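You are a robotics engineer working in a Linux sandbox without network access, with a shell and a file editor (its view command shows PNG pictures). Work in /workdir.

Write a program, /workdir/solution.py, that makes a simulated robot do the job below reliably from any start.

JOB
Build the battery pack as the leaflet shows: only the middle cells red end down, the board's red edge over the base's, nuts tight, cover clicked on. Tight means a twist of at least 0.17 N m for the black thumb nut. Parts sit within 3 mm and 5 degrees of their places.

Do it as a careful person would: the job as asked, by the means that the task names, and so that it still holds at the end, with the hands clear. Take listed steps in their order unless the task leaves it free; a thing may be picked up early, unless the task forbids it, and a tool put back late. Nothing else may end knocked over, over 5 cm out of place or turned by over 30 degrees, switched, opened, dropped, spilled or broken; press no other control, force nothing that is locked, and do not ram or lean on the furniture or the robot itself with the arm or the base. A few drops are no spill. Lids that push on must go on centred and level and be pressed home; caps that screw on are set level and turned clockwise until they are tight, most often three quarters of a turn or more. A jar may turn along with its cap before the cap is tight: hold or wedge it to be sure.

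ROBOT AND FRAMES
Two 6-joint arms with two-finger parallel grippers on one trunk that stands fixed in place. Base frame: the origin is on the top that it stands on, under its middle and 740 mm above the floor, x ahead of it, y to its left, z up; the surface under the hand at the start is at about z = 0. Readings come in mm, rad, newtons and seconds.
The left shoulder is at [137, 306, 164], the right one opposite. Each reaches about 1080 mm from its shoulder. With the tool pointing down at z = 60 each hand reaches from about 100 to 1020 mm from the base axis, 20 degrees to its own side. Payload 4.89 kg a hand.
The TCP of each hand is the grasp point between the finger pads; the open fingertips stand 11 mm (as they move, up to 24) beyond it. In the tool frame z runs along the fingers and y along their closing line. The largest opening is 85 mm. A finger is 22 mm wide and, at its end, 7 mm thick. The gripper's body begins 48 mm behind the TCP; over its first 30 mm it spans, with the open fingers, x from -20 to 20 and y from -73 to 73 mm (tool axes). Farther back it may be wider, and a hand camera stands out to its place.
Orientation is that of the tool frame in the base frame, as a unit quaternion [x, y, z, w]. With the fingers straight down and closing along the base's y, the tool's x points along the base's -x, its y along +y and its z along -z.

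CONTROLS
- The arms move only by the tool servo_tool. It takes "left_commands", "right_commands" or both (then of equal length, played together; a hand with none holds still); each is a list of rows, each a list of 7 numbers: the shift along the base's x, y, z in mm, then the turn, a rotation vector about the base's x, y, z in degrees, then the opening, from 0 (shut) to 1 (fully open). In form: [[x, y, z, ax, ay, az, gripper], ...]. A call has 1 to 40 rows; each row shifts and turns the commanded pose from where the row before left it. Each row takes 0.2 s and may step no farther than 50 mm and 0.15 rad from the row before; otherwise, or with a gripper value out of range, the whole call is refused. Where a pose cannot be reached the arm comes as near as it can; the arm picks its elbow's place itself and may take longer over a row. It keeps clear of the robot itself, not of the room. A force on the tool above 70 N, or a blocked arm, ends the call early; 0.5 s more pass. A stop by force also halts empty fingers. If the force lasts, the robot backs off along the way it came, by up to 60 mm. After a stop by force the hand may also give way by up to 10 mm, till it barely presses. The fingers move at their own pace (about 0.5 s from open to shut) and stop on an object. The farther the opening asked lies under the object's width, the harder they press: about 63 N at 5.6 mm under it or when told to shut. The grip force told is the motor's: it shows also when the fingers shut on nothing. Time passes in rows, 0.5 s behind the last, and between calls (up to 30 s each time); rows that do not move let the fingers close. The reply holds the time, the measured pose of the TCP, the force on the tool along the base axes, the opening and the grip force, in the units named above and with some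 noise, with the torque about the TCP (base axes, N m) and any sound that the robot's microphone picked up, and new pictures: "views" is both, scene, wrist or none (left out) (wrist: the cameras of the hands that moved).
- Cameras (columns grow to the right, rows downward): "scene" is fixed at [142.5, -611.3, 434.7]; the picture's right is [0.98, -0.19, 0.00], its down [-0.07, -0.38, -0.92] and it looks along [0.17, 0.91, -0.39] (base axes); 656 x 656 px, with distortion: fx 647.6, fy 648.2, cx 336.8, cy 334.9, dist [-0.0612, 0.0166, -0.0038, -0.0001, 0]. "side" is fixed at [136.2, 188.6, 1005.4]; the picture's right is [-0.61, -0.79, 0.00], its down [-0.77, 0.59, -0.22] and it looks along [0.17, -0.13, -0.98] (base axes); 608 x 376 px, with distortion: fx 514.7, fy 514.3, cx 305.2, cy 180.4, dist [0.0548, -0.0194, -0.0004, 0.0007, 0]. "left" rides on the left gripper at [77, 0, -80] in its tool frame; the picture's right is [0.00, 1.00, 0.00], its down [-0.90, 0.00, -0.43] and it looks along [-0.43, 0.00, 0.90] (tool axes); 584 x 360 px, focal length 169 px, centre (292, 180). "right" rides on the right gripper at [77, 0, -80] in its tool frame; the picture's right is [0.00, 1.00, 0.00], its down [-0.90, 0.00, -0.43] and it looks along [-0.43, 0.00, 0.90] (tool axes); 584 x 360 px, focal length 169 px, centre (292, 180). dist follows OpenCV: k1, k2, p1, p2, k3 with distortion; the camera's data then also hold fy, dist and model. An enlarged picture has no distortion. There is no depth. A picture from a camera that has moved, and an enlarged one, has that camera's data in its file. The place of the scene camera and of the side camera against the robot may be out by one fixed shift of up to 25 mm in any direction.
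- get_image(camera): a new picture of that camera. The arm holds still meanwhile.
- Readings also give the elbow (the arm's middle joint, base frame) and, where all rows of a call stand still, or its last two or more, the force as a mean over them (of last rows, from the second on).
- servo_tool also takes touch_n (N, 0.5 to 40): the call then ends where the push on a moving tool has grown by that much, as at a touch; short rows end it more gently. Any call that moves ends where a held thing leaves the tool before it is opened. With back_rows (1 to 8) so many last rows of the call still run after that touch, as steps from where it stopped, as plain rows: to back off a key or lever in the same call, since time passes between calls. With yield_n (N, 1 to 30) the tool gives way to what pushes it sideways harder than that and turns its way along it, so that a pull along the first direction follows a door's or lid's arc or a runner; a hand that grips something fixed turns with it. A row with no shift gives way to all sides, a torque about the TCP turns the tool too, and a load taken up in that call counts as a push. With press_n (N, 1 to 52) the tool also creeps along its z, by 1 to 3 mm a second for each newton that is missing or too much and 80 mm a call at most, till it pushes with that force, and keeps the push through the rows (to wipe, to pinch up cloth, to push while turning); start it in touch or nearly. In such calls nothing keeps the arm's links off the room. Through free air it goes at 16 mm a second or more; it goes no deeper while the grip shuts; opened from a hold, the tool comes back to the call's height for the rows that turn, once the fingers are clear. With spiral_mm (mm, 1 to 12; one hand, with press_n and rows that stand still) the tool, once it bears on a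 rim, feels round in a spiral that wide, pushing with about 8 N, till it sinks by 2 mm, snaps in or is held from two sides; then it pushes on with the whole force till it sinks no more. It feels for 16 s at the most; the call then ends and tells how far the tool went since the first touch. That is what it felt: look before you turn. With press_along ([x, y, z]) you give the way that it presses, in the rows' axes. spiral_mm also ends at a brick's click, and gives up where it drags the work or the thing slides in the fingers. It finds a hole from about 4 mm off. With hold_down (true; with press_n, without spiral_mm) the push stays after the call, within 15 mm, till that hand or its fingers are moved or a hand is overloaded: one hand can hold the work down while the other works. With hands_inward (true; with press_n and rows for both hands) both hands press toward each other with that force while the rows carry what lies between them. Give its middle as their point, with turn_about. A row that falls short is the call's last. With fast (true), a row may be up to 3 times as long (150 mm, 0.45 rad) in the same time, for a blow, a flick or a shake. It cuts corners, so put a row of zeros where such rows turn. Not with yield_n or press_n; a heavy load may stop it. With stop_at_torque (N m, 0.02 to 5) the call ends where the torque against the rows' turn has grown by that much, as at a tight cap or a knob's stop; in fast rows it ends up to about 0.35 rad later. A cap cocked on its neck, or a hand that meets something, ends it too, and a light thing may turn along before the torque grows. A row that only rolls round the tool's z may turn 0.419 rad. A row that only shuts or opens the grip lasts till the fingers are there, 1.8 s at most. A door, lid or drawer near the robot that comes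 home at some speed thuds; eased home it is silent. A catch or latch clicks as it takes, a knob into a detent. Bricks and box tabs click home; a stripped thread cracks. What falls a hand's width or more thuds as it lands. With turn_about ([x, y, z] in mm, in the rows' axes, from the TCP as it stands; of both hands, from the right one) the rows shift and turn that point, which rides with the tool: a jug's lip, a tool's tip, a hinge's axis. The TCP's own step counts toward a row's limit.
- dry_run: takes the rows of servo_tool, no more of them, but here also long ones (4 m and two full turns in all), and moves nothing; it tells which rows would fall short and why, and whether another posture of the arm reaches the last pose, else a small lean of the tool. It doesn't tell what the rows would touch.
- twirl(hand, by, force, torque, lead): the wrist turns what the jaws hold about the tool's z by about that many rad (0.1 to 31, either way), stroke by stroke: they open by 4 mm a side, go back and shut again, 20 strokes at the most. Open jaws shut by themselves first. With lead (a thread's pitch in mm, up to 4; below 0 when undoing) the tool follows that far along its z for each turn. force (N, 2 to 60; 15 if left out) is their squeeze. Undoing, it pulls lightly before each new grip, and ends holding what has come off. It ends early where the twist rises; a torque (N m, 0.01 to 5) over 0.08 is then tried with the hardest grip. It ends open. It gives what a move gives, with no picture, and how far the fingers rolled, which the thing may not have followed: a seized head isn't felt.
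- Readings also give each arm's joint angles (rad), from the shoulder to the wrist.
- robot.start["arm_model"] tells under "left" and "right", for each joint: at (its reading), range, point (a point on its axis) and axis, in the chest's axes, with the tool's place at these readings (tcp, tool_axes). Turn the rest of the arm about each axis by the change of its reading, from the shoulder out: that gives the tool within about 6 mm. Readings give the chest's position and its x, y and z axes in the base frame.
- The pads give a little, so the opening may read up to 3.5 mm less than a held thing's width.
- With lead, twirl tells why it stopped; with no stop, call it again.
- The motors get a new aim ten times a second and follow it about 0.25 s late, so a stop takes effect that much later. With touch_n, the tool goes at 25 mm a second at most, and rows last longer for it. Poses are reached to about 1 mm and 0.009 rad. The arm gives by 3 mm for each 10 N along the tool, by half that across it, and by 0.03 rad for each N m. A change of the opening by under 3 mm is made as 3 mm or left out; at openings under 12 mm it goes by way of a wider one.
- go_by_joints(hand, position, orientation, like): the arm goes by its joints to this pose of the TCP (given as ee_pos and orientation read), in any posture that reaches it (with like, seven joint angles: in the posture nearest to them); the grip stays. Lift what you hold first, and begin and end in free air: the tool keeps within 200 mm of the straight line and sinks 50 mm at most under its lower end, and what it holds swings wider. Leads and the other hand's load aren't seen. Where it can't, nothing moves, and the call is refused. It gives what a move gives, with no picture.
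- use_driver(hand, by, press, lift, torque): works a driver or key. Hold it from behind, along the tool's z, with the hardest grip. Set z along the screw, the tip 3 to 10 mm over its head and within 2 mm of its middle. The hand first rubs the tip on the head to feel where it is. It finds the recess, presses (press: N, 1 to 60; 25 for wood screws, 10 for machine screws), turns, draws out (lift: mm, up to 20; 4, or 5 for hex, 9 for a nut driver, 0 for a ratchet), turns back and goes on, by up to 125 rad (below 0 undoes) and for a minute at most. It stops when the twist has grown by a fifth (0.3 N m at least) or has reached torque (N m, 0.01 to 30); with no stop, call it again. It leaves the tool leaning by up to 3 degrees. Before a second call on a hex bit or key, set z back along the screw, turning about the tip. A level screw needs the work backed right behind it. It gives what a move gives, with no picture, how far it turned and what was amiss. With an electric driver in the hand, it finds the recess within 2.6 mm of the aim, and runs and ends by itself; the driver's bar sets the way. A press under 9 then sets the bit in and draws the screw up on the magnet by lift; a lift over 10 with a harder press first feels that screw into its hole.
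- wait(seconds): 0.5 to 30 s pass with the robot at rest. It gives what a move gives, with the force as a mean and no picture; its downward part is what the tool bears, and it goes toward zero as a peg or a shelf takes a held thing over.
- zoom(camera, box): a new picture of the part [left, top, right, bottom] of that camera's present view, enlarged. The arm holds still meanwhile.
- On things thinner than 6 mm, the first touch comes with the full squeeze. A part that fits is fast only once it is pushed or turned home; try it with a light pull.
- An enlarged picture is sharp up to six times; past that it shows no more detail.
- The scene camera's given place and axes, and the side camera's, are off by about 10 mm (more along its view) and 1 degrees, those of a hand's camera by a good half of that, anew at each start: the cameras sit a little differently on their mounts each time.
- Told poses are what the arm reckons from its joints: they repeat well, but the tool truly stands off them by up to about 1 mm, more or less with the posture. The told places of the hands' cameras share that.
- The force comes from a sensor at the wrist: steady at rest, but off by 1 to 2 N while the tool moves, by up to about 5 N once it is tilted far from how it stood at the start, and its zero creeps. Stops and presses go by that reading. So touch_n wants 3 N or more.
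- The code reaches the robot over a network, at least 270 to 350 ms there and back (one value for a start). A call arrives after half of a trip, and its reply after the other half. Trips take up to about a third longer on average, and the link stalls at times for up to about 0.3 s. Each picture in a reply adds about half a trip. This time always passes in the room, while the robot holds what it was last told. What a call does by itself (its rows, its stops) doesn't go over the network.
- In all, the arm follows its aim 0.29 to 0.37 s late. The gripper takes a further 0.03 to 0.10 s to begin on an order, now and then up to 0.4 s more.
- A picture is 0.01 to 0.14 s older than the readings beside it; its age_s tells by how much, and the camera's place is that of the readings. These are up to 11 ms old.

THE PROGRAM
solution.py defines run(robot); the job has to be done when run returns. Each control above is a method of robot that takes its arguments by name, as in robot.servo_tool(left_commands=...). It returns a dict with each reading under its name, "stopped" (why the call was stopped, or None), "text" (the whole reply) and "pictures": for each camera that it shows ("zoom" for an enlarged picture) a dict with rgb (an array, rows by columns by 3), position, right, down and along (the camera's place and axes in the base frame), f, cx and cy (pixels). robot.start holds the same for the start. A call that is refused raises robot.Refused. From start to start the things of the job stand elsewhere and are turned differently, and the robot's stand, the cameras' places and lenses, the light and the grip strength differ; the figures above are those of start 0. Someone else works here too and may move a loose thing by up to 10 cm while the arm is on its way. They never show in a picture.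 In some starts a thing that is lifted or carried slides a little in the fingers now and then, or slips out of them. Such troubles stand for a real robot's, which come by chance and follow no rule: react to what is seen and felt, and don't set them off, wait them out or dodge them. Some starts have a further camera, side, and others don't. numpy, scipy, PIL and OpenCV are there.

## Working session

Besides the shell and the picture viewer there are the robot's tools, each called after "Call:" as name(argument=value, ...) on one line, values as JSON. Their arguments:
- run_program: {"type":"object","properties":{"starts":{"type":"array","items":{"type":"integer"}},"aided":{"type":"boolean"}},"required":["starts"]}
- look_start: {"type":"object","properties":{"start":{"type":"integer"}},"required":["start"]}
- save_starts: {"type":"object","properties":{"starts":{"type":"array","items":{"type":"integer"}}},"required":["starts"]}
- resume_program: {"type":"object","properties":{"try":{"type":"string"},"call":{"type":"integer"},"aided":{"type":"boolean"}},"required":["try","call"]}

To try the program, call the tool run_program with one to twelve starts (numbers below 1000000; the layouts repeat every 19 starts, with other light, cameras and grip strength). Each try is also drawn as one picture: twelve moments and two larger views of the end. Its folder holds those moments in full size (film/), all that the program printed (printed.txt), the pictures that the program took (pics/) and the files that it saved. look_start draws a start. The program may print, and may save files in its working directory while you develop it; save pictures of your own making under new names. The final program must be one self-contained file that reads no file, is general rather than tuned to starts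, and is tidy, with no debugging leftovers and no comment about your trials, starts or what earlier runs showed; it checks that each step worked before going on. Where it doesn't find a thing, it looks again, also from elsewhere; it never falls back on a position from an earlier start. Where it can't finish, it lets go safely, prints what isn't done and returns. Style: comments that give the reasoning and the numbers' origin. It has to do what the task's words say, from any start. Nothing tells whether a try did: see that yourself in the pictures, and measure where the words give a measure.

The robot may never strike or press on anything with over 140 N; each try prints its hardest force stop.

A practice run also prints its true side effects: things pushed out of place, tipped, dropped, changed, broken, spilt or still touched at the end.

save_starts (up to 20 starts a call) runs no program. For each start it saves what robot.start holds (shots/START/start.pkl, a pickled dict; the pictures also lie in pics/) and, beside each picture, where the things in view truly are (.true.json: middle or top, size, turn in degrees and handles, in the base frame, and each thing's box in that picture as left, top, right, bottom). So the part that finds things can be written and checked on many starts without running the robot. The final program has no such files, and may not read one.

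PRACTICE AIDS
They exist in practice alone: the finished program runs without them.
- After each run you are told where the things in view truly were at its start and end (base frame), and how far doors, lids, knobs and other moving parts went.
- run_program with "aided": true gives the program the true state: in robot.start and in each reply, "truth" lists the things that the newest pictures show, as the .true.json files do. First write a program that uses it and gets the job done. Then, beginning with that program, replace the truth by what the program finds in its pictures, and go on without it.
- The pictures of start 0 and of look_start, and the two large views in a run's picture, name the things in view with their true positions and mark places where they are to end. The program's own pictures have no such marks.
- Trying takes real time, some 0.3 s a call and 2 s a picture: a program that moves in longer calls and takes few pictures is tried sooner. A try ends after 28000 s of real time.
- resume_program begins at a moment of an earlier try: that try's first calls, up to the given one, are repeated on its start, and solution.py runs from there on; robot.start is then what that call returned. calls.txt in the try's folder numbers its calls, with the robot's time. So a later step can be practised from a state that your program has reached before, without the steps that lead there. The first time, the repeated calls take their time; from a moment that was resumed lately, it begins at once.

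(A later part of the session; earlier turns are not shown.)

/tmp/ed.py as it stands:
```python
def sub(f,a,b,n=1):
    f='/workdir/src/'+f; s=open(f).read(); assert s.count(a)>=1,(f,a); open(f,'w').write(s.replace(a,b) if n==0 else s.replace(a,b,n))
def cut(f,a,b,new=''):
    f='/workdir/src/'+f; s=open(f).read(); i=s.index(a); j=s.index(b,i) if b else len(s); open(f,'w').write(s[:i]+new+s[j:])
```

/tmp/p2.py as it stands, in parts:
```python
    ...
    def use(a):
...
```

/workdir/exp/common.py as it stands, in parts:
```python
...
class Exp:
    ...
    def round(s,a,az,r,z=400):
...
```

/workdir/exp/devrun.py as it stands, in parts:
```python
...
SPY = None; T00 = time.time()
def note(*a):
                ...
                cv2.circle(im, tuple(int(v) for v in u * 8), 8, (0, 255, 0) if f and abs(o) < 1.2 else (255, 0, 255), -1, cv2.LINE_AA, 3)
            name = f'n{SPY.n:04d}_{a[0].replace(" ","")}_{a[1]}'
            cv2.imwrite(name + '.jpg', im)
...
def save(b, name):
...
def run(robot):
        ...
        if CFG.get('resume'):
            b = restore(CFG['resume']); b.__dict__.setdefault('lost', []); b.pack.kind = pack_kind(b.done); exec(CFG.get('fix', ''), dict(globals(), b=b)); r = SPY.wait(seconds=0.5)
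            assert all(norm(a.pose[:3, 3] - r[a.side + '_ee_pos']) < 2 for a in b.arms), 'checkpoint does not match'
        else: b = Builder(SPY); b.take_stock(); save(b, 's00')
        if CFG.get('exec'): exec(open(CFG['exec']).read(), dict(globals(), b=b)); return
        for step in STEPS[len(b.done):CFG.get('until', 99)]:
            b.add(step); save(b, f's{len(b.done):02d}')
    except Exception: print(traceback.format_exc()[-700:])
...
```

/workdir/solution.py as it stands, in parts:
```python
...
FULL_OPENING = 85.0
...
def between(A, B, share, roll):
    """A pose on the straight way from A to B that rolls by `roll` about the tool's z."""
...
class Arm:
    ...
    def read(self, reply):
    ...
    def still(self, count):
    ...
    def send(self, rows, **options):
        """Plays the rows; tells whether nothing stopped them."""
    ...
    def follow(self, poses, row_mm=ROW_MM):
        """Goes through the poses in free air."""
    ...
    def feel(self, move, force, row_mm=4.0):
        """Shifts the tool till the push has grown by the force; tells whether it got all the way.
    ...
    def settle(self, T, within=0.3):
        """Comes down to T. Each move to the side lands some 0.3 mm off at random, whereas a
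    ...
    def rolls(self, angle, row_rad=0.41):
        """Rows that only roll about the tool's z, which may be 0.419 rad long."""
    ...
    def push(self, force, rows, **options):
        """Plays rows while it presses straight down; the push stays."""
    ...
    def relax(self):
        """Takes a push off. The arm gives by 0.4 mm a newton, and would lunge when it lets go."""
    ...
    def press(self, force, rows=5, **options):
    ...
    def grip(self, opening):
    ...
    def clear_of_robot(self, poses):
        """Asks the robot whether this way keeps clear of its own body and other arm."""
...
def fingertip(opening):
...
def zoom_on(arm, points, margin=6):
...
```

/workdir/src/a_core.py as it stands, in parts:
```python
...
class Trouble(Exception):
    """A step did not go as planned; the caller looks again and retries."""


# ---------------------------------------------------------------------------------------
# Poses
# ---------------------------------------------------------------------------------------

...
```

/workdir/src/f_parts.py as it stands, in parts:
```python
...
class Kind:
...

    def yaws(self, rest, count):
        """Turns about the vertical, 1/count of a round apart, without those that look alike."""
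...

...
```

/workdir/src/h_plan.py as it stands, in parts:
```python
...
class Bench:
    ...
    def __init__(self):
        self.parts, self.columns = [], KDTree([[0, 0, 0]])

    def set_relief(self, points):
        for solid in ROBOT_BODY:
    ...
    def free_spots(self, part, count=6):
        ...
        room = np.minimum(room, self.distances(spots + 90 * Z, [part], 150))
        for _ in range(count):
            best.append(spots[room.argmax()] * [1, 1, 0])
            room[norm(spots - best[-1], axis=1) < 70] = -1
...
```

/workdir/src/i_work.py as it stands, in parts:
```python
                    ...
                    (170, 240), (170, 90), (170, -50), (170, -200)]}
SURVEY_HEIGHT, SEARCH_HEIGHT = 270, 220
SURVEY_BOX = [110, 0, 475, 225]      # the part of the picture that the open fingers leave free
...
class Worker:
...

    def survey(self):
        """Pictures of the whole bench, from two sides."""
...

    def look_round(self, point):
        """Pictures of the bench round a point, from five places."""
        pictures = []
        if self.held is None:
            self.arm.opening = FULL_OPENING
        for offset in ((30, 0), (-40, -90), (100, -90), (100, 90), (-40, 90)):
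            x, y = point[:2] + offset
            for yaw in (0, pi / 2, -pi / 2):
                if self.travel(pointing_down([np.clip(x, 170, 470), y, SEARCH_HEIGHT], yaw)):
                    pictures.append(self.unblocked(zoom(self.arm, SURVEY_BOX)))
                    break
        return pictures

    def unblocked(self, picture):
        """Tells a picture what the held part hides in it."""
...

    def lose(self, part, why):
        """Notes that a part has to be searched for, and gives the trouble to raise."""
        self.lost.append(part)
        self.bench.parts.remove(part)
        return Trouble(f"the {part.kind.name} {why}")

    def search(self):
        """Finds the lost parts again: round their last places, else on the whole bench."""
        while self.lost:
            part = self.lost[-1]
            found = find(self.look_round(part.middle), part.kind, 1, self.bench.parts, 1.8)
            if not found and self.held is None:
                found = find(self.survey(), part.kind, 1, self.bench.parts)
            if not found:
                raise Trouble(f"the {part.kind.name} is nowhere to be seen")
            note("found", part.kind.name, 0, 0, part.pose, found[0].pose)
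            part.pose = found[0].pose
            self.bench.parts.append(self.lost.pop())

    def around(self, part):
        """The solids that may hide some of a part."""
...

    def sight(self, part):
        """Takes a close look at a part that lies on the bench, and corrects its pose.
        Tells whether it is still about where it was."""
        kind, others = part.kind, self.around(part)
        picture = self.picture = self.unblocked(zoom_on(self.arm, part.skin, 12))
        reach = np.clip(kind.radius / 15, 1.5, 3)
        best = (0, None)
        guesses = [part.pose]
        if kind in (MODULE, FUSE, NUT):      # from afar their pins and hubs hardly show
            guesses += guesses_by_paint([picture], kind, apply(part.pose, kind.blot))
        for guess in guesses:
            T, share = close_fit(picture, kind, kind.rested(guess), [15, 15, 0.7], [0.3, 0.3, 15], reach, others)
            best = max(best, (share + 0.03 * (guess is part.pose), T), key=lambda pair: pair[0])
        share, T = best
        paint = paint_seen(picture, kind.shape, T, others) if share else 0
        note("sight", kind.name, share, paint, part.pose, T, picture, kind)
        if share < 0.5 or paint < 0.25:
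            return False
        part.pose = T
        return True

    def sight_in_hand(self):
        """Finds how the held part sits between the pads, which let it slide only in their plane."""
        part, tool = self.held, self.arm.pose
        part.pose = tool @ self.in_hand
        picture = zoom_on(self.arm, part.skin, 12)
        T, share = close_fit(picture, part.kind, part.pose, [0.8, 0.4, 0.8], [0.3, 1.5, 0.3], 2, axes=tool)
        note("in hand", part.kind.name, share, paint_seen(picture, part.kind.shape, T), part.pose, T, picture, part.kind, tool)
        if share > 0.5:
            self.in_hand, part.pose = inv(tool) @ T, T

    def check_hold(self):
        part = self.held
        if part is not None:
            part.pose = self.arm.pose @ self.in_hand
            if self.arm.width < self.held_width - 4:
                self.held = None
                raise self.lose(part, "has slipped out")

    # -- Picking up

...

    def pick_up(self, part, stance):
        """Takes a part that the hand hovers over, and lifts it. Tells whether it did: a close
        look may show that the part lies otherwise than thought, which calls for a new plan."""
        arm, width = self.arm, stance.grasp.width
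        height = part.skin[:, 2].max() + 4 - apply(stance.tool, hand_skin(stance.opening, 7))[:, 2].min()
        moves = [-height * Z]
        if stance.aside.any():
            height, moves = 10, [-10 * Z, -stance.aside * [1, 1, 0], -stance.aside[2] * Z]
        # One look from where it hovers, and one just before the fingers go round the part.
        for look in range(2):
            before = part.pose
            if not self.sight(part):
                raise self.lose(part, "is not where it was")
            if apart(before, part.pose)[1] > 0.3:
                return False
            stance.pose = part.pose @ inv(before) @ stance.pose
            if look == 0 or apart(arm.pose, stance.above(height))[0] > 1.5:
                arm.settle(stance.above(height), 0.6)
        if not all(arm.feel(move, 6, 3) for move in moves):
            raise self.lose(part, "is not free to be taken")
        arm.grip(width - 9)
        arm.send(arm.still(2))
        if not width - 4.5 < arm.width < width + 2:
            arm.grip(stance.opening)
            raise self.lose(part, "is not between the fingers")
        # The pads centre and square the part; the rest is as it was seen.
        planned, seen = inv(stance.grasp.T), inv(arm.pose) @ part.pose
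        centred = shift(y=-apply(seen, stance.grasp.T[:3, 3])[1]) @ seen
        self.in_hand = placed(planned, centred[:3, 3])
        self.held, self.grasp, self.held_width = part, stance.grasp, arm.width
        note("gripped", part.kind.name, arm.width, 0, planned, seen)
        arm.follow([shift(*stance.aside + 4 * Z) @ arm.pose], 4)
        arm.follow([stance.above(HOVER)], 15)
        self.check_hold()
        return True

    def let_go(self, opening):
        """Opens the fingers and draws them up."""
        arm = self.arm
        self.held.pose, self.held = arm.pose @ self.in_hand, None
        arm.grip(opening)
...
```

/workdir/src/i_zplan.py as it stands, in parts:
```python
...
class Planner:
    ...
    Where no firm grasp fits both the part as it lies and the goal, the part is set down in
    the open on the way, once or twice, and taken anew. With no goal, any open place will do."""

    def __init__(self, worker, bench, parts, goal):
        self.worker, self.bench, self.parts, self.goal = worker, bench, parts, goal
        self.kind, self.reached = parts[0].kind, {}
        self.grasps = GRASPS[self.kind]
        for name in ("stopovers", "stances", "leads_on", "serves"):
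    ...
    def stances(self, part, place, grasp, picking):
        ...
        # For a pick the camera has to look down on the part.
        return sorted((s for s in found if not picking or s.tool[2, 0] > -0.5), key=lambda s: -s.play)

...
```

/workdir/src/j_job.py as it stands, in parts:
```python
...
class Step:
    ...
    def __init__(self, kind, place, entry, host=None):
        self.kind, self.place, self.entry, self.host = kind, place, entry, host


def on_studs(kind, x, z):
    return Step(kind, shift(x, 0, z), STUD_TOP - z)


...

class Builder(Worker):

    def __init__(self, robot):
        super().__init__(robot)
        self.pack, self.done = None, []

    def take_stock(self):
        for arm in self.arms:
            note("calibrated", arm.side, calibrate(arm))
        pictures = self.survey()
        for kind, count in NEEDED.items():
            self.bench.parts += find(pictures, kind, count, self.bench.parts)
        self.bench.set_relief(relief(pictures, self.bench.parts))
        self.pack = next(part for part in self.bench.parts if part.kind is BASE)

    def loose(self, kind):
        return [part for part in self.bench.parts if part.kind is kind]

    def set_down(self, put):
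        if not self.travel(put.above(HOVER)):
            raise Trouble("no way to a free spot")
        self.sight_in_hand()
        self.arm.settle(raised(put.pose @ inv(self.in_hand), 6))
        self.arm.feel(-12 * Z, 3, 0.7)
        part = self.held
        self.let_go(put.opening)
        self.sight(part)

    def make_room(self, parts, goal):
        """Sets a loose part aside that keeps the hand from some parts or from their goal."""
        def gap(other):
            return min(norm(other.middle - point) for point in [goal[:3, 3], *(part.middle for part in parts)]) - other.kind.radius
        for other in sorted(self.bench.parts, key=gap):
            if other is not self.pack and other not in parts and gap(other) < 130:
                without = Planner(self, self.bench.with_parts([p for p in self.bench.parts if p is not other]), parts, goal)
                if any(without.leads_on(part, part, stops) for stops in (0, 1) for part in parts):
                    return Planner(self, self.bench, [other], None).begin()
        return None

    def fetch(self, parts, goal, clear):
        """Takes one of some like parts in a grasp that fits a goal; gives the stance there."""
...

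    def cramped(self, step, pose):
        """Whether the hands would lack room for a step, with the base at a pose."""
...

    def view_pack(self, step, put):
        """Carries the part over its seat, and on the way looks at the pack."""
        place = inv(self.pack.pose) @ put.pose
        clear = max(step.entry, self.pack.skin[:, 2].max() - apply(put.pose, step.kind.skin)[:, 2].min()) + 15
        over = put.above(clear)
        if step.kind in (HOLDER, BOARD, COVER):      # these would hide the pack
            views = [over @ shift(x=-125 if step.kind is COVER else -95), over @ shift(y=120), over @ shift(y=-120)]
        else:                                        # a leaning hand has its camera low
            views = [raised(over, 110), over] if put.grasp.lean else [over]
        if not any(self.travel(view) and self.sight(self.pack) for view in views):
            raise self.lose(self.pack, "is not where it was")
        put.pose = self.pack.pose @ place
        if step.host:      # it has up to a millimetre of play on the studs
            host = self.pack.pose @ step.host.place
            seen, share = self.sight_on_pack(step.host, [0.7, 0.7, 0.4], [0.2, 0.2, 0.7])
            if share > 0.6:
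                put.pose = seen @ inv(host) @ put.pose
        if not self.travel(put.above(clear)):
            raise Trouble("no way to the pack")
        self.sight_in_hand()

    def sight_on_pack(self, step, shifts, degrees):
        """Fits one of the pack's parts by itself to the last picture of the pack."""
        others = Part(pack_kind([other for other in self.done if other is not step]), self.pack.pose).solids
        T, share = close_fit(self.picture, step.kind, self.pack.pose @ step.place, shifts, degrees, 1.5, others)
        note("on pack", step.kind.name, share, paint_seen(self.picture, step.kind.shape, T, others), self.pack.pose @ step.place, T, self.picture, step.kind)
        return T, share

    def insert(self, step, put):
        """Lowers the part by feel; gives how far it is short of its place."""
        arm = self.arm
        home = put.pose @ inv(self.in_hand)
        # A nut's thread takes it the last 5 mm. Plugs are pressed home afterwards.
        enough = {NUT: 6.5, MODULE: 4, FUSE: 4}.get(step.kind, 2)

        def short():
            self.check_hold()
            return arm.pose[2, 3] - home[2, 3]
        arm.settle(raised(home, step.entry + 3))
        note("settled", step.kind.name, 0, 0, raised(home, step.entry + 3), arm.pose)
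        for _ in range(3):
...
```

```bash
cd /workdir && export OMP_NUM_THREADS=1 && python - <<'E'
exec(open('/tmp/ed.py').read())
# ---- parts
sub('f_parts.py','''    def yaws(self, rest, count):''','''    def lookalikes(self, T):
        """The pose with the part's ends swapped, if only paint or small pins tell them apart."""
        if self is CELL:
            return [T @ shift(z=2 * self.middle[2]) @ turn(Y * pi)]
        return [T @ turn(Z * pi)] if self in (BOARD, COVER, MODULE) else []

    def spun_like(self, T, other):
        """Of the poses that look just as T does, the one nearest to another."""
        if not self.symmetry:
            return placed(swing(other[:3, 2], T[:3, 2]) @ other, T[:3, 3])
        spins = [T @ turn(Z * 2 * pi * i / self.symmetry) for i in range(self.symmetry)]
        return min(spins, key=lambda spin: angle_between(spin, other))

    def yaws(self, rest, count):''')
# ---- work
cut('i_work.py','    def survey(self):','    def look_round','''    def survey(self, aside=(0, 0), spin=0):
        """Pictures of the whole bench, from two sides."""
        pictures = []
        for arm in self.arms[::-1]:
            self.use(arm)
            self.glide(arm, raised(arm.pose, max(0, SURVEY_HEIGHT - arm.pose[2, 3])))
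            arm.grip(FULL_OPENING)
            stops = np.array(SURVEY[arm.side]) + aside
            for yaw, some in ((spin, stops), (spin - 150 * arm.sign, stops[::-1])):
                for x, y in some:
                    if self.glide(arm, pointing_down([x, y, SURVEY_HEIGHT], radians(yaw))):
                        pictures.append(zoom(arm, SURVEY_BOX))
        return pictures

''')
cut('i_work.py','    def look_round','    def unblocked','''    def look_round(self, point):
        """Pictures of the bench round a point, from five places."""
        pictures = []
        self.arm.opening = FULL_OPENING
        for offset in ((30, 0), (-40, -90), (100, -90), (100, 90), (-40, 90)):
            x, y = point[:2] + offset
            for yaw in (0, pi / 2, -pi / 2):
                if self.travel(pointing_down([np.clip(x, 170, 470), y, SEARCH_HEIGHT], yaw)):
                    pictures.append(zoom(self.arm, SURVEY_BOX))
                    break
        return pictures

''')
cut('i_work.py','    def unblocked','    def lose')
cut('i_work.py','    def lose','    def around','''    def lose(self, part, why):
        """Notes that a part has to be searched for, and gives the trouble to raise. It is
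        still given room where it was, as it may merely have been hard to see."""
        self.lost.append(part)
        return Trouble(f"the {part.kind.name} {why}")

    def search(self):
        """Finds the lost parts again: round their last places, else on the whole bench."""
        while self.lost:
            part = self.lost[-1]
            known = [other for other in self.bench.parts if other not in self.lost]
            found = find(self.look_round(part.middle), part.kind, 1, known, 1.8)
            found = found or find(self.survey(), part.kind, 1, known) or find(self.survey(*ELSEWHERE), part.kind, 1, known)
            if not found:
                raise GiveUp(f"the {part.kind.name} is nowhere to be seen")
            note("found", part.kind.name, 0, 0, part.pose, found[0].pose)
            self.lost.pop().pose = found[0].pose

''')
cut('i_work.py','    def sight(self','    def check_hold','''    def sight(self, part):
        """Takes a close look at a part that lies on the bench, and corrects its pose.
        Tells whether it is still about where it was."""
        kind, others = part.kind, self.around(part)
        picture = self.picture = zoom_on(self.arm, part.skin, 12)
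        picture.fingers += self.held.solids if self.held else []
        guesses = [part.pose, *kind.lookalikes(part.pose)]
        if kind in (MODULE, FUSE, NUT):      # from afar their pins and hubs hardly show
            guesses += guesses_by_paint([picture], kind, apply(part.pose, kind.blot))
        results = []
        for guess in guesses:
            T, share = close_fit(picture, kind, kind.rested(guess), [15, 15, 0.7], [0.3, 0.3, 15],
                                 np.clip(kind.radius / 15, 1.5, 3), others)
            paint = paint_seen(picture, kind.shape, T, others)
            results.append((share + paint + 0.04 * (guess is part.pose), share, paint, T))
        _, share, paint, T = max(results, key=lambda result: result[0])
        note("sight", kind.name + str([round(float(r[0]), 2) for r in results[:3]]).replace(" ", ""), share, paint, part.pose, T, picture, kind)
        if share < 0.5 or paint < 0.15:
            return False
        part.pose = kind.spun_like(T, part.pose)
        return True

    def sight_in_hand(self):
        """Finds how the held part sits between the pads, which let it slide only in their plane."""
        part, tool = self.held, self.arm.pose
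        part.pose = tool @ self.in_hand
        picture = zoom_on(self.arm, part.skin, 20)
        T, share = close_fit(picture, part.kind, part.pose, [0.8, 0.4, 0.8], [0.3, 1.5, 0.3], 2, axes=tool)
        first = share
        if share < 0.85:      # it may have slid down, or turned between the pads
            pads = tool @ shift(z=fingertip(self.arm.width) - 6)
            for drop, twist in itertools.product((0, 3, 6, 10), (0, -6, 6)):
                guess = raised(pads @ turn(Y * radians(twist)) @ inv(pads) @ part.pose, -drop)
                slid, slid_share = close_fit(picture, part.kind, guess, [2, 0.4, 2], [0.3, 4, 0.3], 2.5, axes=tool)
                if slid_share > max(share, first + 0.1):
                    T, share = slid, slid_share
        note("in hand", part.kind.name + f"{first:.2f}", share, paint_seen(picture, part.kind.shape, T), part.pose, T, picture, part.kind, tool)
        if share > 0.5:
            self.in_hand, part.pose = inv(tool) @ T, T

''')
cut('i_work.py','    def pick_up(self','    def let_go','''    def pick_up(self, part, stance):
        """Takes a part that the hand hovers over, and lifts it. Tells whether it did: a close
        look may show that the part lies otherwise than thought, which calls for a new plan."""
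        arm, width = self.arm, stance.grasp.width
        height = part.skin[:, 2].max() + 4 - apply(stance.tool, hand_skin(stance.opening, 7))[:, 2].min()
        moves = [-height * Z]
        if stance.aside.any():
            height, moves = 10, [-10 * Z, -stance.aside * [1, 1, 0], -stance.aside[2] * Z]
        # One look from where it hovers, and one just before the fingers go round the part.
        part.pose = stance.pose
        for look in range(2):
            if not self.sight(part):
                raise self.lose(part, "is not where it was")
            distance, angle = apart(stance.pose, part.pose)
            if angle > 0.2 or distance > max(3, stance.play):
                return False
            stance.pose = part.pose
            if look == 0 or apart(arm.pose, stance.above(height))[0] > 1.5:
                arm.settle(stance.above(height), 0.6)
        if not all(arm.feel(move, 6, 3) for move in moves):
            arm.refused.append(stance.tool)
            raise self.lose(part, "is not free to be taken")
        arm.grip(width - 9)
        arm.send(arm.still(2))
        if not width - 4.5 < arm.width < width + 2:
            arm.grip(stance.opening)
            raise self.lose(part, "is not between the fingers")
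        # The pads centre and square the part; the rest is as it was seen.
        planned, seen = inv(stance.grasp.T), inv(arm.pose) @ part.pose
        self.in_hand = shift(*-apply(seen, stance.grasp.T[:3, 3]) * [-1, 0, -1]) @ planned
        self.held, self.grasp, self.held_width = part, stance.grasp, arm.width
        note("gripped", part.kind.name, arm.width, 0, planned, seen)
        arm.follow([shift(*stance.aside + 4 * Z) @ arm.pose], 4)
        arm.follow([stance.above(HOVER)], 15)
        self.check_hold()
        return True

    def set_down(self, put):
        """Carries the held part to a place on the bench and lowers it by feel."""
        arm, part = self.arm, self.held
        if not self.travel(put.above(HOVER)):
            raise Trouble("no way to a free spot")
        self.sight_in_hand()
        home = put.pose @ inv(self.in_hand)
        arm.settle(raised(home, HOVER - 15), 0.8)
        if arm.feel((6 + home[2, 3] - arm.pose[2, 3]) * Z, 5, 3):
            arm.feel(-12 * Z, 3, 0.7)
        self.check_hold()
        if arm.pose[2, 3] > home[2, 3] + 5:
            self.bench.blocked.append(part.middle)
            raise Trouble(f"something is in the way under the {part.kind.name}")
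        self.let_go(put.opening)
        if not self.sight(part):
            raise self.lose(part, "did not stay where it was put")

''')
sub('i_work.py','shift(*-apply(seen, stance.grasp.T[:3, 3]) * [-1, 0, -1])','shift(*apply(seen, stance.grasp.T[:3, 3]) * [1, 0, 1])')
sub('i_work.py','''                self.held = None
                raise self.lose(part, "has slipped out")''','''                self.held = None
                part.pose = part.kind.rested(raised(part.pose, -part.skin[:, 2].min()))
                raise self.lose(part, "has slipped out")''')
sub('i_work.py','SURVEY_HEIGHT, SEARCH','ELSEWHERE = (-35, 55), 75      # a second survey is shifted so, and turned by so many degrees\nSURVEY_HEIGHT, SEARCH')
sub('a_core.py','''    """A step did not go as planned; the caller looks again and retries."""
''','''    """A step did not go as planned; the caller looks again and retries."""


class GiveUp(Exception):
    """A step can't be done, and trying again would not help."""
''')
sub('h_plan.py','''KDTree([[0, 0, 0]])
''','''KDTree([[0, 0, 0]])
        self.blocked = []      # spots that seemed free but were not
''')
sub('h_plan.py','''        for _ in range(count):
            best''','''        for spot in self.blocked:
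            room = np.minimum(room, norm((spots - spot)[:, :2], axis=1) - 30)
        for _ in range(count):
            best''')
# ---- planner: least play
sub('i_zplan.py','''With no goal, any open place will do."""

    def __init__(self, worker, bench, parts, goal):
        self.worker, self.bench, self.parts, self.goal = worker, bench, parts, goal
''','''With no goal, any open place will do.
    play: the least room that the hand has to have as it takes the part."""

    def __init__(self, worker, bench, parts, goal, play=0):
        self.worker, self.bench, self.parts, self.goal, self.play = worker, bench, parts, goal, play
''')
sub('i_zplan.py','if not picking or s.tool[2, 0] > -0.5)','if not picking or s.tool[2, 0] > -0.5 and s.play > self.play)')
cut('j_job.py','class Builder','    def cramped','''class Builder(Worker):

    def __init__(self, robot):
        super().__init__(robot)
        self.pack, self.done = None, []

    def loose(self, kind):
        return [part for part in self.bench.parts if part.kind is kind and part is not self.pack]

    def take_stock(self):
        """Finds all parts, and what else stands on the bench."""
        for arm in self.arms:
            note("calibrated", arm.side, calibrate(arm))
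        first = pictures = self.survey()
        for look in range(2):
            for kind, count in NEEDED.items():
                if len(self.loose(kind)) < count:
                    self.bench.parts += find(pictures, kind, count - len(self.loose(kind)), self.bench.parts)
            missing = [kind for kind, count in NEEDED.items() if len(self.loose(kind)) < count]
            if look or not missing:
                break
            pictures = self.survey(*ELSEWHERE)
        self.bench.set_relief(relief(first, self.bench.parts))
        if BASE in missing:
            raise GiveUp("the base is nowhere to be seen")
        self.pack, = self.loose(BASE)

    def make_room(self, parts, goal, play):
        """Begins to set a loose part aside that keeps the hand from some parts or their goal."""
        def gap(other):
            points = [goal[:3, 3], *(part.middle for part in parts)]
            return min(norm(other.middle - point) for point in points) - other.kind.radius
        for other in sorted(self.bench.parts, key=gap):
            if other is not self.pack and other not in parts and gap(other) < 130:
                rest = self.bench.with_parts([part for part in self.bench.parts if part is not other])
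                without = Planner(self, rest, parts, goal, play)
                if any(without.leads_on(part, part, stops) for stops in (0, 1) for part in parts):
                    return Planner(self, self.bench, [other], None, play).begin()
        return None

    def fetch(self, parts, goal, clear):
        """Takes one of some like parts in a grasp that fits a goal; gives the stance there."""
        for _ in range(8):
            for play in (2.5, 0):      # a tight squeeze is the last resort
                transfer = Planner(self, self.bench, parts, goal, play).begin(clear) or self.make_room(parts, goal, play)
                if transfer:
                    break
            else:
                raise self.lose(parts[0], "is out of reach as it seems to lie")
            part, pick, put, last = transfer
            if self.pick_up(part, pick):
                if last:
                    return put
                self.set_down(put)
        raise Trouble(f"no firm hold on the {parts[0].kind.name}")

    def set_aside(self):
        """Frees the hand of what it holds, at an open place."""
        part, planner = self.held, Planner(self, self.bench, [self.held], None)
        for place in planner.stopovers(part):
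            for put in planner.stances(part, place, self.grasp, False):
                if planner.stands(self.arm, part, put) and self.travel(put.above(HOVER)):
                    return self.set_down(put)
        raise GiveUp(f"there is no place to set the {part.kind.name} down")

''')
cut('j_job.py','    def view_pack',None,'''    def view_pack(self, step, put):
        """Carries the part over its seat, and on the way looks at the pack."""
        place = inv(self.pack.pose) @ put.pose
        clear = max(step.entry, self.pack.skin[:, 2].max() - apply(put.pose, step.kind.skin)[:, 2].min()) + 15
        over = put.above(clear)
        if step.kind in (HOLDER, BOARD, COVER):      # these would hide the pack
            views = [over @ shift(x=-125 if step.kind is COVER else -95), over @ shift(y=120), over @ shift(y=-120)]
        else:                                        # a leaning hand has its camera low
            views = [raised(over, 110), over] if put.grasp.lean else [over, raised(over, 60)]
        if not any(self.travel(view) and self.sight(self.pack) for view in views):
            raise self.lose(self.pack, "is not where it was")
        put.pose = self.pack.pose @ place
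        if step.host:      # it has up to a millimetre of play on the studs
            host = self.pack.pose @ step.host.place
            seen, share, _ = self.sight_on_pack(step.host, [0.7, 0.7, 0.4], [0.2, 0.2, 0.7])
            if share > 0.6:
                put.pose = seen @ inv(host) @ put.pose
        if not self.travel(put.above(clear)):
            raise Trouble("no way to the pack")
        self.sight_in_hand()
        distance, angle = apart(self.in_hand, inv(self.grasp.T))
        if distance > 12 or angle > 0.2:
            raise Trouble(f"the {step.kind.name} has slid too far in the fingers")

    def sight_on_pack(self, step, shifts, degrees):
        """Fits one of the pack's parts by itself to the last picture of the pack. Gives its
        pose, and the shares of its edges and of its paint that are seen."""
        others = Part(pack_kind([other for other in self.done if other is not step]), self.pack.pose).solids
        T, share = close_fit(self.picture, step.kind, self.pack.pose @ step.place, shifts, degrees, 1.5, others)
        paint = paint_seen(self.picture, step.kind.shape, T, others)
        note("on pack", step.kind.name, share, paint, self.pack.pose @ step.place, T, self.picture, step.kind)
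        return T, share, paint

    def insert(self, step, put):
        """Lowers the held part by feel; gives how far it stays short of its place."""
        arm = self.arm
        home = put.pose @ inv(self.in_hand)

        def short():
            self.check_hold()
            return arm.pose[2, 3] - home[2, 3]
        arm.settle(raised(home, step.entry + 3))
        note("settled", step.kind.name, 0, 0, raised(home, step.entry + 3), arm.pose)
        for _ in range(3):
            # Slowly while it enters and as it comes home, faster in between.
            legs = [(height, pace) for height, pace in ((step.entry - 4, 0.8), (3, 3)) if 3 <= height < short() - 1]
            for height, pace in legs if step.entry > 12 else []:
                if not arm.feel((height - short()) * Z, 4 + pace, pace):
                    break
            else:
                arm.feel((-4 - short()) * Z, 5, 0.8)
            note("down", short(), arm.force)
            before = short()
            if before > step.slack:
                note("spiral", arm.press(15, 3, spiral_mm=3), short(), arm.force)
            if not step.slack < short() < before - 1:
                break
        return short()

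    def place(self, step):
        """Fetches a step's part and lets go of it in its seat; gives how far short it was felt to be."""
        if not self.loose(step.kind):
            raise GiveUp(f"a {step.kind.name} is nowhere to be seen")
        put = self.fetch(self.loose(step.kind), self.pack.pose @ step.place, step.entry + 20)
        arm, part = self.arm, self.held
        for _ in range(2):
            self.view_pack(step, put)
            short = self.insert(step, put)
            if short <= max(step.slack, step.tight):
                break
            arm.feel((step.entry + 10 - short) * Z, 10)
        else:
            raise Trouble(f"the {step.kind.name} does not go in")
        if step.kind is COVER:
            note("cover", self.arm.press(48, 10), self.arm.pose[2, 3] - (put.pose @ inv(self.in_hand))[2, 3])
        self.bench.parts.remove(part)
        self.count_done([*self.done, step])
        if step.kind is NUT:      # the fingers stay round it
            self.held = None
        else:
            self.let_go(put.opening)
        return short

    def count_done(self, steps):
        self.done, self.pack.kind = steps, pack_kind(steps)

    def go_over(self, point, yaws, what):
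        """Brings the hand, fingers down, to 35 mm over a point of the pack."""
        poses = sorted((pointing_down(point, yaw) for yaw in yaws), key=lambda T: angle_between(T, self.arm.pose))
        if not any(self.travel(raised(T, 35)) for T in poses):
            raise Trouble(f"no way to the {what}")

    def check_seat(self, step):
        """Looks whether a step's part is on the pack; gives how far it stands over its place."""
        here, seat = self.arm.pose, self.pack.pose @ step.place
        for view in (here, *(pointing_down(seat[:3, 3] * [1, 1, 0] + SEARCH_HEIGHT * Z, yaw) for yaw in (0, pi / 2, -pi / 2))):
            if (view is here or self.travel(view)) and self.sight(self.pack):
                T, share, paint = self.sight_on_pack(step, [0.5, 0.5, 4], [1, 1, 1.5])
                if share > 0.45 and paint > 0.3:
                    return T[2, 3] - (self.pack.pose @ step.place)[2, 3]
        self.count_done(self.done[:-1])
        self.bench.parts.append(Part(step.kind, step.kind.rested(seat)))
        raise self.lose(self.bench.parts[-1], "is not on the pack")

    def roll_range(self):
        """The angles between which the wrist can roll where it stands."""
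        arm, hand, ends = self.arm, hand_skin(33, 7), []
        for limit in arm.limits[5] + [0.1, -0.1]:
            angles = []
            for angle in np.linspace(0, limit - arm.roll, 30):
                if self.bench.room(apply(arm.pose @ turn(Z * angle), hand), [self.pack]) < 5:
                    break
                angles.append(angle)
            while angles and not arm.clear_of_robot([arm.pose @ turn(Z * angle) for angle in angles[::-5][::-1]]):
                angles = angles[:-2]
            ends.append(arm.roll + (angles[-1] if angles else 0))
        return ends

    def screw(self, step):
        """Runs a nut down in strokes as long as the wrist allows, and tightens it.

        The fingers sweep over a socket, so their tips start each stroke 2 mm above it: the
        thread draws them down by 0.8 mm a turn. A push keeps the loose pack from turning along."""
        arm = self.arm
        level = apply(self.pack.pose, [*step.place[:2, 3], SOCKET_TOP + 1.7 + fingertip(24)])
        if norm(arm.pose[:3, 3] - level) > 10:      # it comes back to a nut that it had to leave
            arm.opening = 33
            self.go_over(level, np.arange(4) * pi / 2, "nut")
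            arm.settle(placed(arm.pose, level + 15 * Z))
            if not arm.feel(-15 * Z, 5, 2):
                raise Trouble("the fingers met something by the nut")
        level[:2] = arm.pose[:2, 3]
        low, high = self.roll_range()
        if high - low < 0.8:
            raise GiveUp("the wrist has no room to turn the nut")

        def take_anew():
            arm.relax()
            arm.grip(33)
            arm.follow([placed(swing(arm.pose[:3, 2], -Z) @ arm.pose, level + 0.5 * Z)])
            if not arm.send(arm.rolls(low - arm.roll) + arm.still(1), stop_at_torque=0.12):
                raise Trouble("the fingers met something by the nut")
            arm.follow([placed(swing(arm.pose[:3, 2], -Z) @ arm.pose, level)])
            idle = arm.moment[2]
            arm.grip(16)
            if arm.width < 21:
                raise Trouble("the nut is not between the fingers")
            return idle
        turned = 0
        while turned < 10 * 2 * pi:      # six turns bring it down
            idle = take_anew()
            free = arm.push(8, arm.rolls(high - arm.roll) + arm.still(1), stop_at_torque=0.11)
            turned += arm.roll - low
            note("stroke", free, turned / 2 / pi, arm.pose[:3, 3] - level, arm.width, arm.force, arm.moment)
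            # On its seat the twist grows by 0.2 N m a radian; it is read at rest after each bit.
            for bit in range(0 if free else 12):
                if arm.roll > high - 0.2 or arm.pose[2, 3] < level[2] - 1.2:
                    idle = take_anew()
                arm.push(12, arm.rolls(0.2, 0.1) + arm.still(3))
                twist = arm.moment[2] - idle
                note("bit", twist, arm.pose[:3, 3] - level, arm.width, arm.force)
                if twist > TIGHT or twist > TIGHT_ENOUGH and bit > 7:
                    return
                if twist < 0.05 and bit > 1:      # it only caught on the way
                    break
        raise Trouble("the nut does not get tight")

    def tighten(self, step):
        try:
            self.screw(step)
        finally:
            self.arm.relax()
            self.arm.grip(33)
        self.arm.follow([raised(self.arm.pose, HOVER)], 10)

    def press_home(self, step):
        """Presses a part home with the fingertips; gives how far it then stands over its place."""
        arm, seat = self.arm, self.pack.pose @ step.place
        arm.opening = 7 if step.kind is SPACER else 0      # round the stud
        tips = np.r_[seat[:2, 3], apply(seat, step.kind.skin)[:, 2].max() + fingertip(arm.opening)]
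        # The fingertips lie along a plug, and between the rows of cells on a holder.
        along = yaw_of(self.pack.pose) + (pi / 2 if step.kind in (MODULE, FUSE) else 0)
        self.go_over(tips, (along, along + pi), step.kind.name)
        arm.settle(raised(placed(arm.pose, tips), step.tight + 2), 0.6)
        arm.feel((tips[2] - 3 - arm.pose[2, 3]) * Z, 5, 0.8)
        note("on top", arm.pose[2, 3] - tips[2])
        note("pressed", arm.press(48, 8), arm.pose[2, 3] - tips[2])
        short = arm.pose[2, 3] - tips[2]
        arm.follow([raised(arm.pose, HOVER)], 10)
        return short

    def attempt(self, step):
        short = np.inf
        if step not in self.done:
            short = self.place(step)
        elif step.kind is NUT:
            self.check_seat(step)
        if step.kind is NUT:
            self.tighten(step)
            if self.check_seat(step) > 2:
                raise Trouble("the nut is tight but not down")
        elif max(short, self.check_seat(step)) > 2 or step.kind in (MODULE, FUSE, COVER):
            if self.press_home(step) > 2:
                raise Trouble(f"the {step.kind.name} does not go home")
            self.check_seat(step)

    def recover(self):
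        """After a trouble: gets the hand up and empty, and finds what was lost."""
        self.back_off()
        if self.held:
            self.set_aside()
        self.search()

    def persist(self, action, *arguments):
        """Does something, and after a trouble looks again and does it anew."""
        for tries in range(6):
            try:
                if tries:
                    self.recover()
                return action(*arguments)
            except Trouble as trouble:
                note("TROUBLE", trouble)
                print(f"Trouble: {trouble}.")
        raise GiveUp("too many troubles in a row")


''')
sub('j_job.py','''        self.kind, self.place, self.entry, self.host = kind, place, entry, host
''','''        self.kind, self.place, self.entry, self.host = kind, place, entry, host
        # How far short it may stop and count as down; a nut's thread takes it the last 5 mm.
        self.slack = {NUT: 6.5, MODULE: 4, FUSE: 4}.get(kind, 2)
        # From how far short it is well enough guided to be let go of and pressed home.
        self.tight = {NUT: 0, MODULE: 5.5, FUSE: 5.5}.get(kind, min(entry - 3, 15))
''')
s=open('exp/devrun.py').read()
s=s.replace("b.take_stock(); save(b, 's00')","b.take_stock(); save(b, 'stock'); b.persist(b.place_base); save(b, 's00')").replace("b.add(step);","b.persist(b.attempt, step);")
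s=s.replace("b.__dict__.setdefault('lost', []);","b.__dict__.setdefault('lost', []); b.bench.__dict__.setdefault('blocked', []); [a.__dict__.setdefault('refused', []) for a in b.arms];")
s=s.replace("""name = f'n{SPY.n:04d}_{a[0].replace(" ","")}_{a[1]}'""","""name = f'n{SPY.n:04d}_{a[0].replace(" ","")}_{a[7].name}'""")
open('exp/devrun.py','w').write(s)
E
cat > cfg.json <<'E'
{"keep":1,"until":16,"resume":"/workdir/runs/029_start0/s13.ckpt"}
E
python build.py exp/devrun.py; python -m pyflakes solution.py 2>&1 | head; (L="6 12" timeout 570 python - < /tmp/p2.py > /tmp/o1 2>&1 & L="9 11" timeout 570 python - < /tmp/p2.py > /tmp/o2 2>&1; wait); cat /tmp/o1 /tmp/o2
```

```text
python3.13: No module named pyflakes
6 60s [3s] ho ce[10s] ce ce ce ce ce sp sp ho bo nu nu RELAY-cov0(p11.5)@220,250 RELAY-mod90(p6.7)@384,254 >l RELAY-mod45(p11.5)@384,184 mo35x27[20s] fu55(p2.9) co
12 80s [2s] ho ce[10s] ce ce ce ce RELAY-cel45(p11.1)@220,270 cex12 sp sp ho bo nu nu RELAY-mod130(p3.2)@426,-134 mo55x15 RELAY-cov0(p11.5)@170,270 RELAY-fus90(p11.5)@380,194 NOTRAVEL fu45x29[21s] >l RELAY-cov25(p11.5)@350,270 cox14[12s]
9 53s [2s] hox15 ce[9s] ce ce ce ce ce sp sp(p1.0) ho bo nu RELAY-nut20(p11.5)@310,270 nux12 RELAY-mod90(p11.2)@336,196 mo55(p2.9)x15 fu55 co
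11 62s [2s] hox10 ce[9s] ce[8s] ce ce ce ce sp sp >l RELAY-cov75(p11.3)@150,130 >r RELAY-cov0(p11.5)@150,130 hox47[9s] bo nu nu >l RELAY-mod108(p11.1)@396,276 >r mo35x16 fu45 co
```

Call:
resume_program(try="029_start0", call=671)

```text
start 0: the program ran to its end; ended at 2336 s after 739 calls; force stops 0; side effects: none; picture: runs/032_start0/film.png
truly, at the start (base frame, mm): battery pack base middle [252.0, 118.0, 44.0], turned -84.0 degrees; cell holder middle [342.0, 246.0, 9.0], turned -176.0 degrees; cell holder middle [341.0, 380.0, 9.0], turned 83.0 degrees; teal cell middle [178.0, -38.0, 38.0], turned 82.0 degrees; teal cell middle [184.0, 3.0, 38.0], turned 152.0 degrees; teal cell middle [177.0, -157.0, 32.0], turned -12.0 degrees; teal cell middle [266.0, 12.0, 32.0], turned -156.0 degrees; teal cell middle [217.0, -86.0, 38.0], turned 2.0 degrees; teal cell middle [223.0, -45.0, 38.0], turned 72.0 degrees; blue spacer middle [238.0, 287.0, 15.0], turned 85.0 degrees; blue spacer middle [306.0, -117.0, 15.0], turned 15.0 degrees; green contact board middle [452.0, -39.0, 16.0], turned 176.0 degrees; black thumb nut middle [418.0, 160.0, 8.0], turned 79.0 degrees; black thumb nut middle [478.0, 221.0, 8.0], turned -55.0 degrees; yellow blade fuse middle [346.0, -25.0, 3.0], turned -99.0 degrees; purple balance module middle [145.0, 109.0, 7.0], turned 10.0 degrees
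truly, at the end (base frame, mm): battery pack base middle [255.0, 107.0, 44.0], turned -83.0 degrees; cell holder middle [255.0, 107.0, 23.0], turned 97.0 degrees; cell holder middle [255.0, 107.0, 70.0], turned 97.0 degrees; teal cell middle [269.0, 134.0, 46.0], turned 108.0 degrees; teal cell middle [272.0, 110.0, 46.0], turned 163.0 degrees; teal cell middle [240.0, 81.0, 46.0], turned -23.0 degrees; teal cell middle [275.0, 86.0, 46.0], turned -169.0 degrees; teal cell middle [237.0, 105.0, 46.0], turned -25.0 degrees; teal cell middle [234.0, 129.0, 46.0], turned 76.0 degrees; blue spacer middle [260.0, 61.0, 46.0], turned 28.0 degrees; green contact board middle [255.0, 107.0, 86.0], turned -83.0 degrees; black thumb nut middle [249.0, 154.0, 89.0], turned 1.0 degrees; black thumb nut middle [261.0, 61.0, 89.0], turned -125.0 degrees; yellow blade fuse middle [346.0, -25.0, 3.0], turned -99.0 degrees; purple balance module middle [252.0, 124.0, 102.0], turned 97.0 degrees; orange pack cover middle [474.0, 338.0, 66.0], turned -93.0 degrees
Trouble: the pack is not where it was.
Trouble: the module is not on the pack.
Trouble: the module is out of reach as it seems to lie.
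Trouble: the module is out of reach as it seems to lie.
Trouble: the module is out of reach as it seems to lie.
Trouble: the module is out of reach as it seems to lie.
Traceback (most recent call last):
  File "solution.py", line 2282, in run
    b.persist(b.attempt, step); save(b, f's{len(b.done):02d}')
    ~~~~~~~~~^^^^^^^^^^^^^^^^^
  File "solution.py", line 2212, in persist
    raise GiveUp("too many troubles in a row")
<run_path>.GiveUp: too many troubles in a row

calls 1410 sim 2335 wall 991
```

```bash
cd /workdir && cut -c1-250 runs/032_start0/notes.txt | head -60
```

```text
681 1195s w8 chosen module right 1 90 46 11.50 [0. 0. 0.] 36 6.50
683 1205s w11 sight module[1.93,1.87,1.63] 0.99 0.90 at [148.8 109.4   7. ] d [ 0.68  0.33 -0.74] r [-0.38 -0.19  0.57]
686 1211s w15 sight module[1.94,1.89,1.61] 1.00 0.90 at [148.7 109.5   6.9] d [-0.09  0.1  -0.05] r [-0.08  0.01 -0.02]
689 1219s w20 gripped module 25.90 0.00 at [-7.3  0.4 19.7] d [-0.34  0.41  0.08] r [-0.05  0.02 -0.23]
694 1230s w30 in hand module0.92 0.92 0.90 at [347.  270.1  62.2] d [-0.27 -0.08 -0.15] r [ 0.04 -1.18  0.24]
701 1246s w42 sight module[1.93,1.86,1.6] 0.99 0.90 at [347.4 270.1   7. ] d [-0.24  0.16 -0.16] r [-0.15 -0.12  0.39]
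705 1246s w44 chosen module right 0 45 46 11.50 [0. 0. 0.] 36 5.70
707 1257s w50 sight module[1.98,1.89,1.55] 0.94 1.00 at [347.1 269.7   7. ] d [-0.29 -0.37  0.03] r [-0.19  0.18  0.21]
712 1266s w56 sight module[2.01,1.94,1.49] 0.97 1.00 at [346.7 269.9   7. ] d [-0.39  0.23  0.03] r [ 0.01 -0.03 -0.14]
715 1273s w60 gripped module 25.90 0.00 at [ 0.1  0.2 28.3] d [ 0.2   0.19 -0.4 ] r [-0.16  0.22  0.27]
721 1290s w75 sight pack[1.76] 0.85 0.87 at [251.8 119.1   0.2] d [ 0.67 -0.98  0.06] r [-0.3  -0.51 -0.07]
721 1290s w76 on pack board 0.92 0.85 at [251.6 119.2  79.4] d [ 0.02 -0.1   0.12] r [-0.04  0.04  0.01]
724 1295s w83 in hand module0.82 0.82 1.00 at [250.3 135.9 118.7] d [0.25 0.06 0.18] r [ 0.28 -0.65 -0.37]
726 1299s w96 settled module 0.00 0.00 at [248.7 154.7 123. ] d [-0.18 -0.12  0.17] r [ 0.04  0.22 -0.02]
727 1302s w104 down 7.17 [-0.6 -4.6 -0.7]
729 1315s w159 spiral the right tool went since the first touch: [-3.7, -4.8, 1.4] 8.67 [-0.9 -4.1 -1.1]
733 1320s w174 sight pack[0.85] 0.23 0.58 at [252.8 119.8  -0.1] d [ 0.95  0.64 -0.37] r [ 0.66 -0.22  1.03]
736 1324s w182 sight pack[0.83] 0.32 0.48 at [252.5 122.1   1.5] d [0.72 2.94 1.24] r [ 0.53  0.16 -0.02]
736 1324s w182 TROUBLE the pack is not where it was
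744 1340s w205 in hand module0.84 0.84 0.99 at [152.7 269.6  62. ] d [ 0.37 -0.02  0.25] r [-0.17 -0.23  0.1 ]
751 1356s w219 sight module[1.98,1.9,1.93] 0.94 1.00 at [152.9 270.6   7. ] d [-0.22  0.19 -0.36] r [-0.17 -0.2  -0.11]
873 1525s w324 found pack 0.00 0.00 at [248.6 115.2  -0. ] d [-3.22 -3.97 -0.25] r [0.08 0.17 1.23]
877 1525s w327 chosen module right 0 45 46 11.50 [0. 0. 0.] 36 5.70
879 1541s w332 sight module[1.94,1.89,1.89] 0.90 1.00 at [153.1 270.7   7. ] d [0.19 0.07 0.01] r [0.04 0.04 0.15]
883 1548s w337 sight module[2.03,1.95,1.99] 0.99 1.00 at [153.3 271.    7. ] d [ 0.27  0.32 -0.02] r [ 0.08  0.02 -0.1 ]
886 1556s w342 gripped module 25.90 0.00 at [ 0.2 -0.1 28.9] d [ 0.27 -0.1   0.25] r [ 0.16  0.11 -0.3 ]
891 1567s w351 sight pack[1.79] 0.87 0.87 at [249.6 115.4   0.3] d [0.97 0.26 0.28] r [ 0.05 -0.13 -0.02]
891 1567s w351 on pack board 0.91 0.86 at [249.4 115.1  79.4] d [ 0.04 -0.22  0.1 ] r [-0.13  0.11  0.06]
894 1571s w357 in hand module0.83 0.83 1.00 at [248.3 131.2 118.1] d [ 0.17 -0.03  0.17] r [-0.07 -0.2  -0.16]
896 1576s w369 settled module 0.00 0.00 at [246.1 150.6 123.2] d [-0.1  -0.69 -0.01] r [ 0.03 -0.13 -0.19]
897 1578s w376 down 7.09 [-1.  -4.5 -0.6]
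899 1597s w451 spiral the right tool went since the first touch: [0.0, -2.0, -2.3] 4.99 [ 1.8 -5.6  0.4]
900 1599s w458 down 4.79 [ 1.8 -5.5  0.7]
902 1618s w536 spiral the right tool went since the first touch: [3.9, -3.1, -1.3] 3.59 [ 2.  -6.   2.1]
905 1623s w544 sight pack[0.75] 0.34 0.37 at [253.4 119.4   0.1] d [ 3.84  3.92 -0.16] r [-0.41  0.04  1.78]
908 1630s w549 sight pack[0.99] 0.44 0.51 at [253.7 117.6   0.1] d [ 4.11  2.17 -0.15] r [-0.44  0.05  1.99]
911 1636s w553 sight pack[0.81] 0.25 0.52 at [253.  121.2   0.1] d [ 3.43  5.72 -0.16] r [-0.17  0.54  1.38]
914 1645s w558 sight pack[0.74] 0.34 0.36 at [253.6 118.5  -0. ] d [ 4.01  3.04 -0.29] r [-0.1   0.03  2.01]
914 1645s w558 TROUBLE the module is not on the pack
1038 1815s w665 found module 0.00 0.00 at [201.9  79.1   7. ] d [-45.68 -55.69  -0.  ] r [  17.07 -179.19   -0.  ]
1038 1815s w666 TROUBLE the module is out of reach as it seems to lie
1162 1988s w776 found module 0.00 0.00 at [203.5  65.5   7. ] d [  1.58 -13.59   0.  ] r [-179.04  -18.57   -0.  ]
1162 1988s w777 TROUBLE the module is out of reach as it seems to lie
1286 2162s w882 found module 0.00 0.00 at [203.7  65.8   7. ] d [0.2 0.3 0. ] r [-0.    0.   -0.82]
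1286 2162s w883 TROUBLE the module is out of reach as it seems to lie
1410 2335s w991 found module 0.00 0.00 at [203.3  65.5   7. ] d [-0.44 -0.33  0.  ] r [ 0.   -0.    0.67]
1410 2335s w991 TROUBLE the module is out of reach as it seems to lie
```

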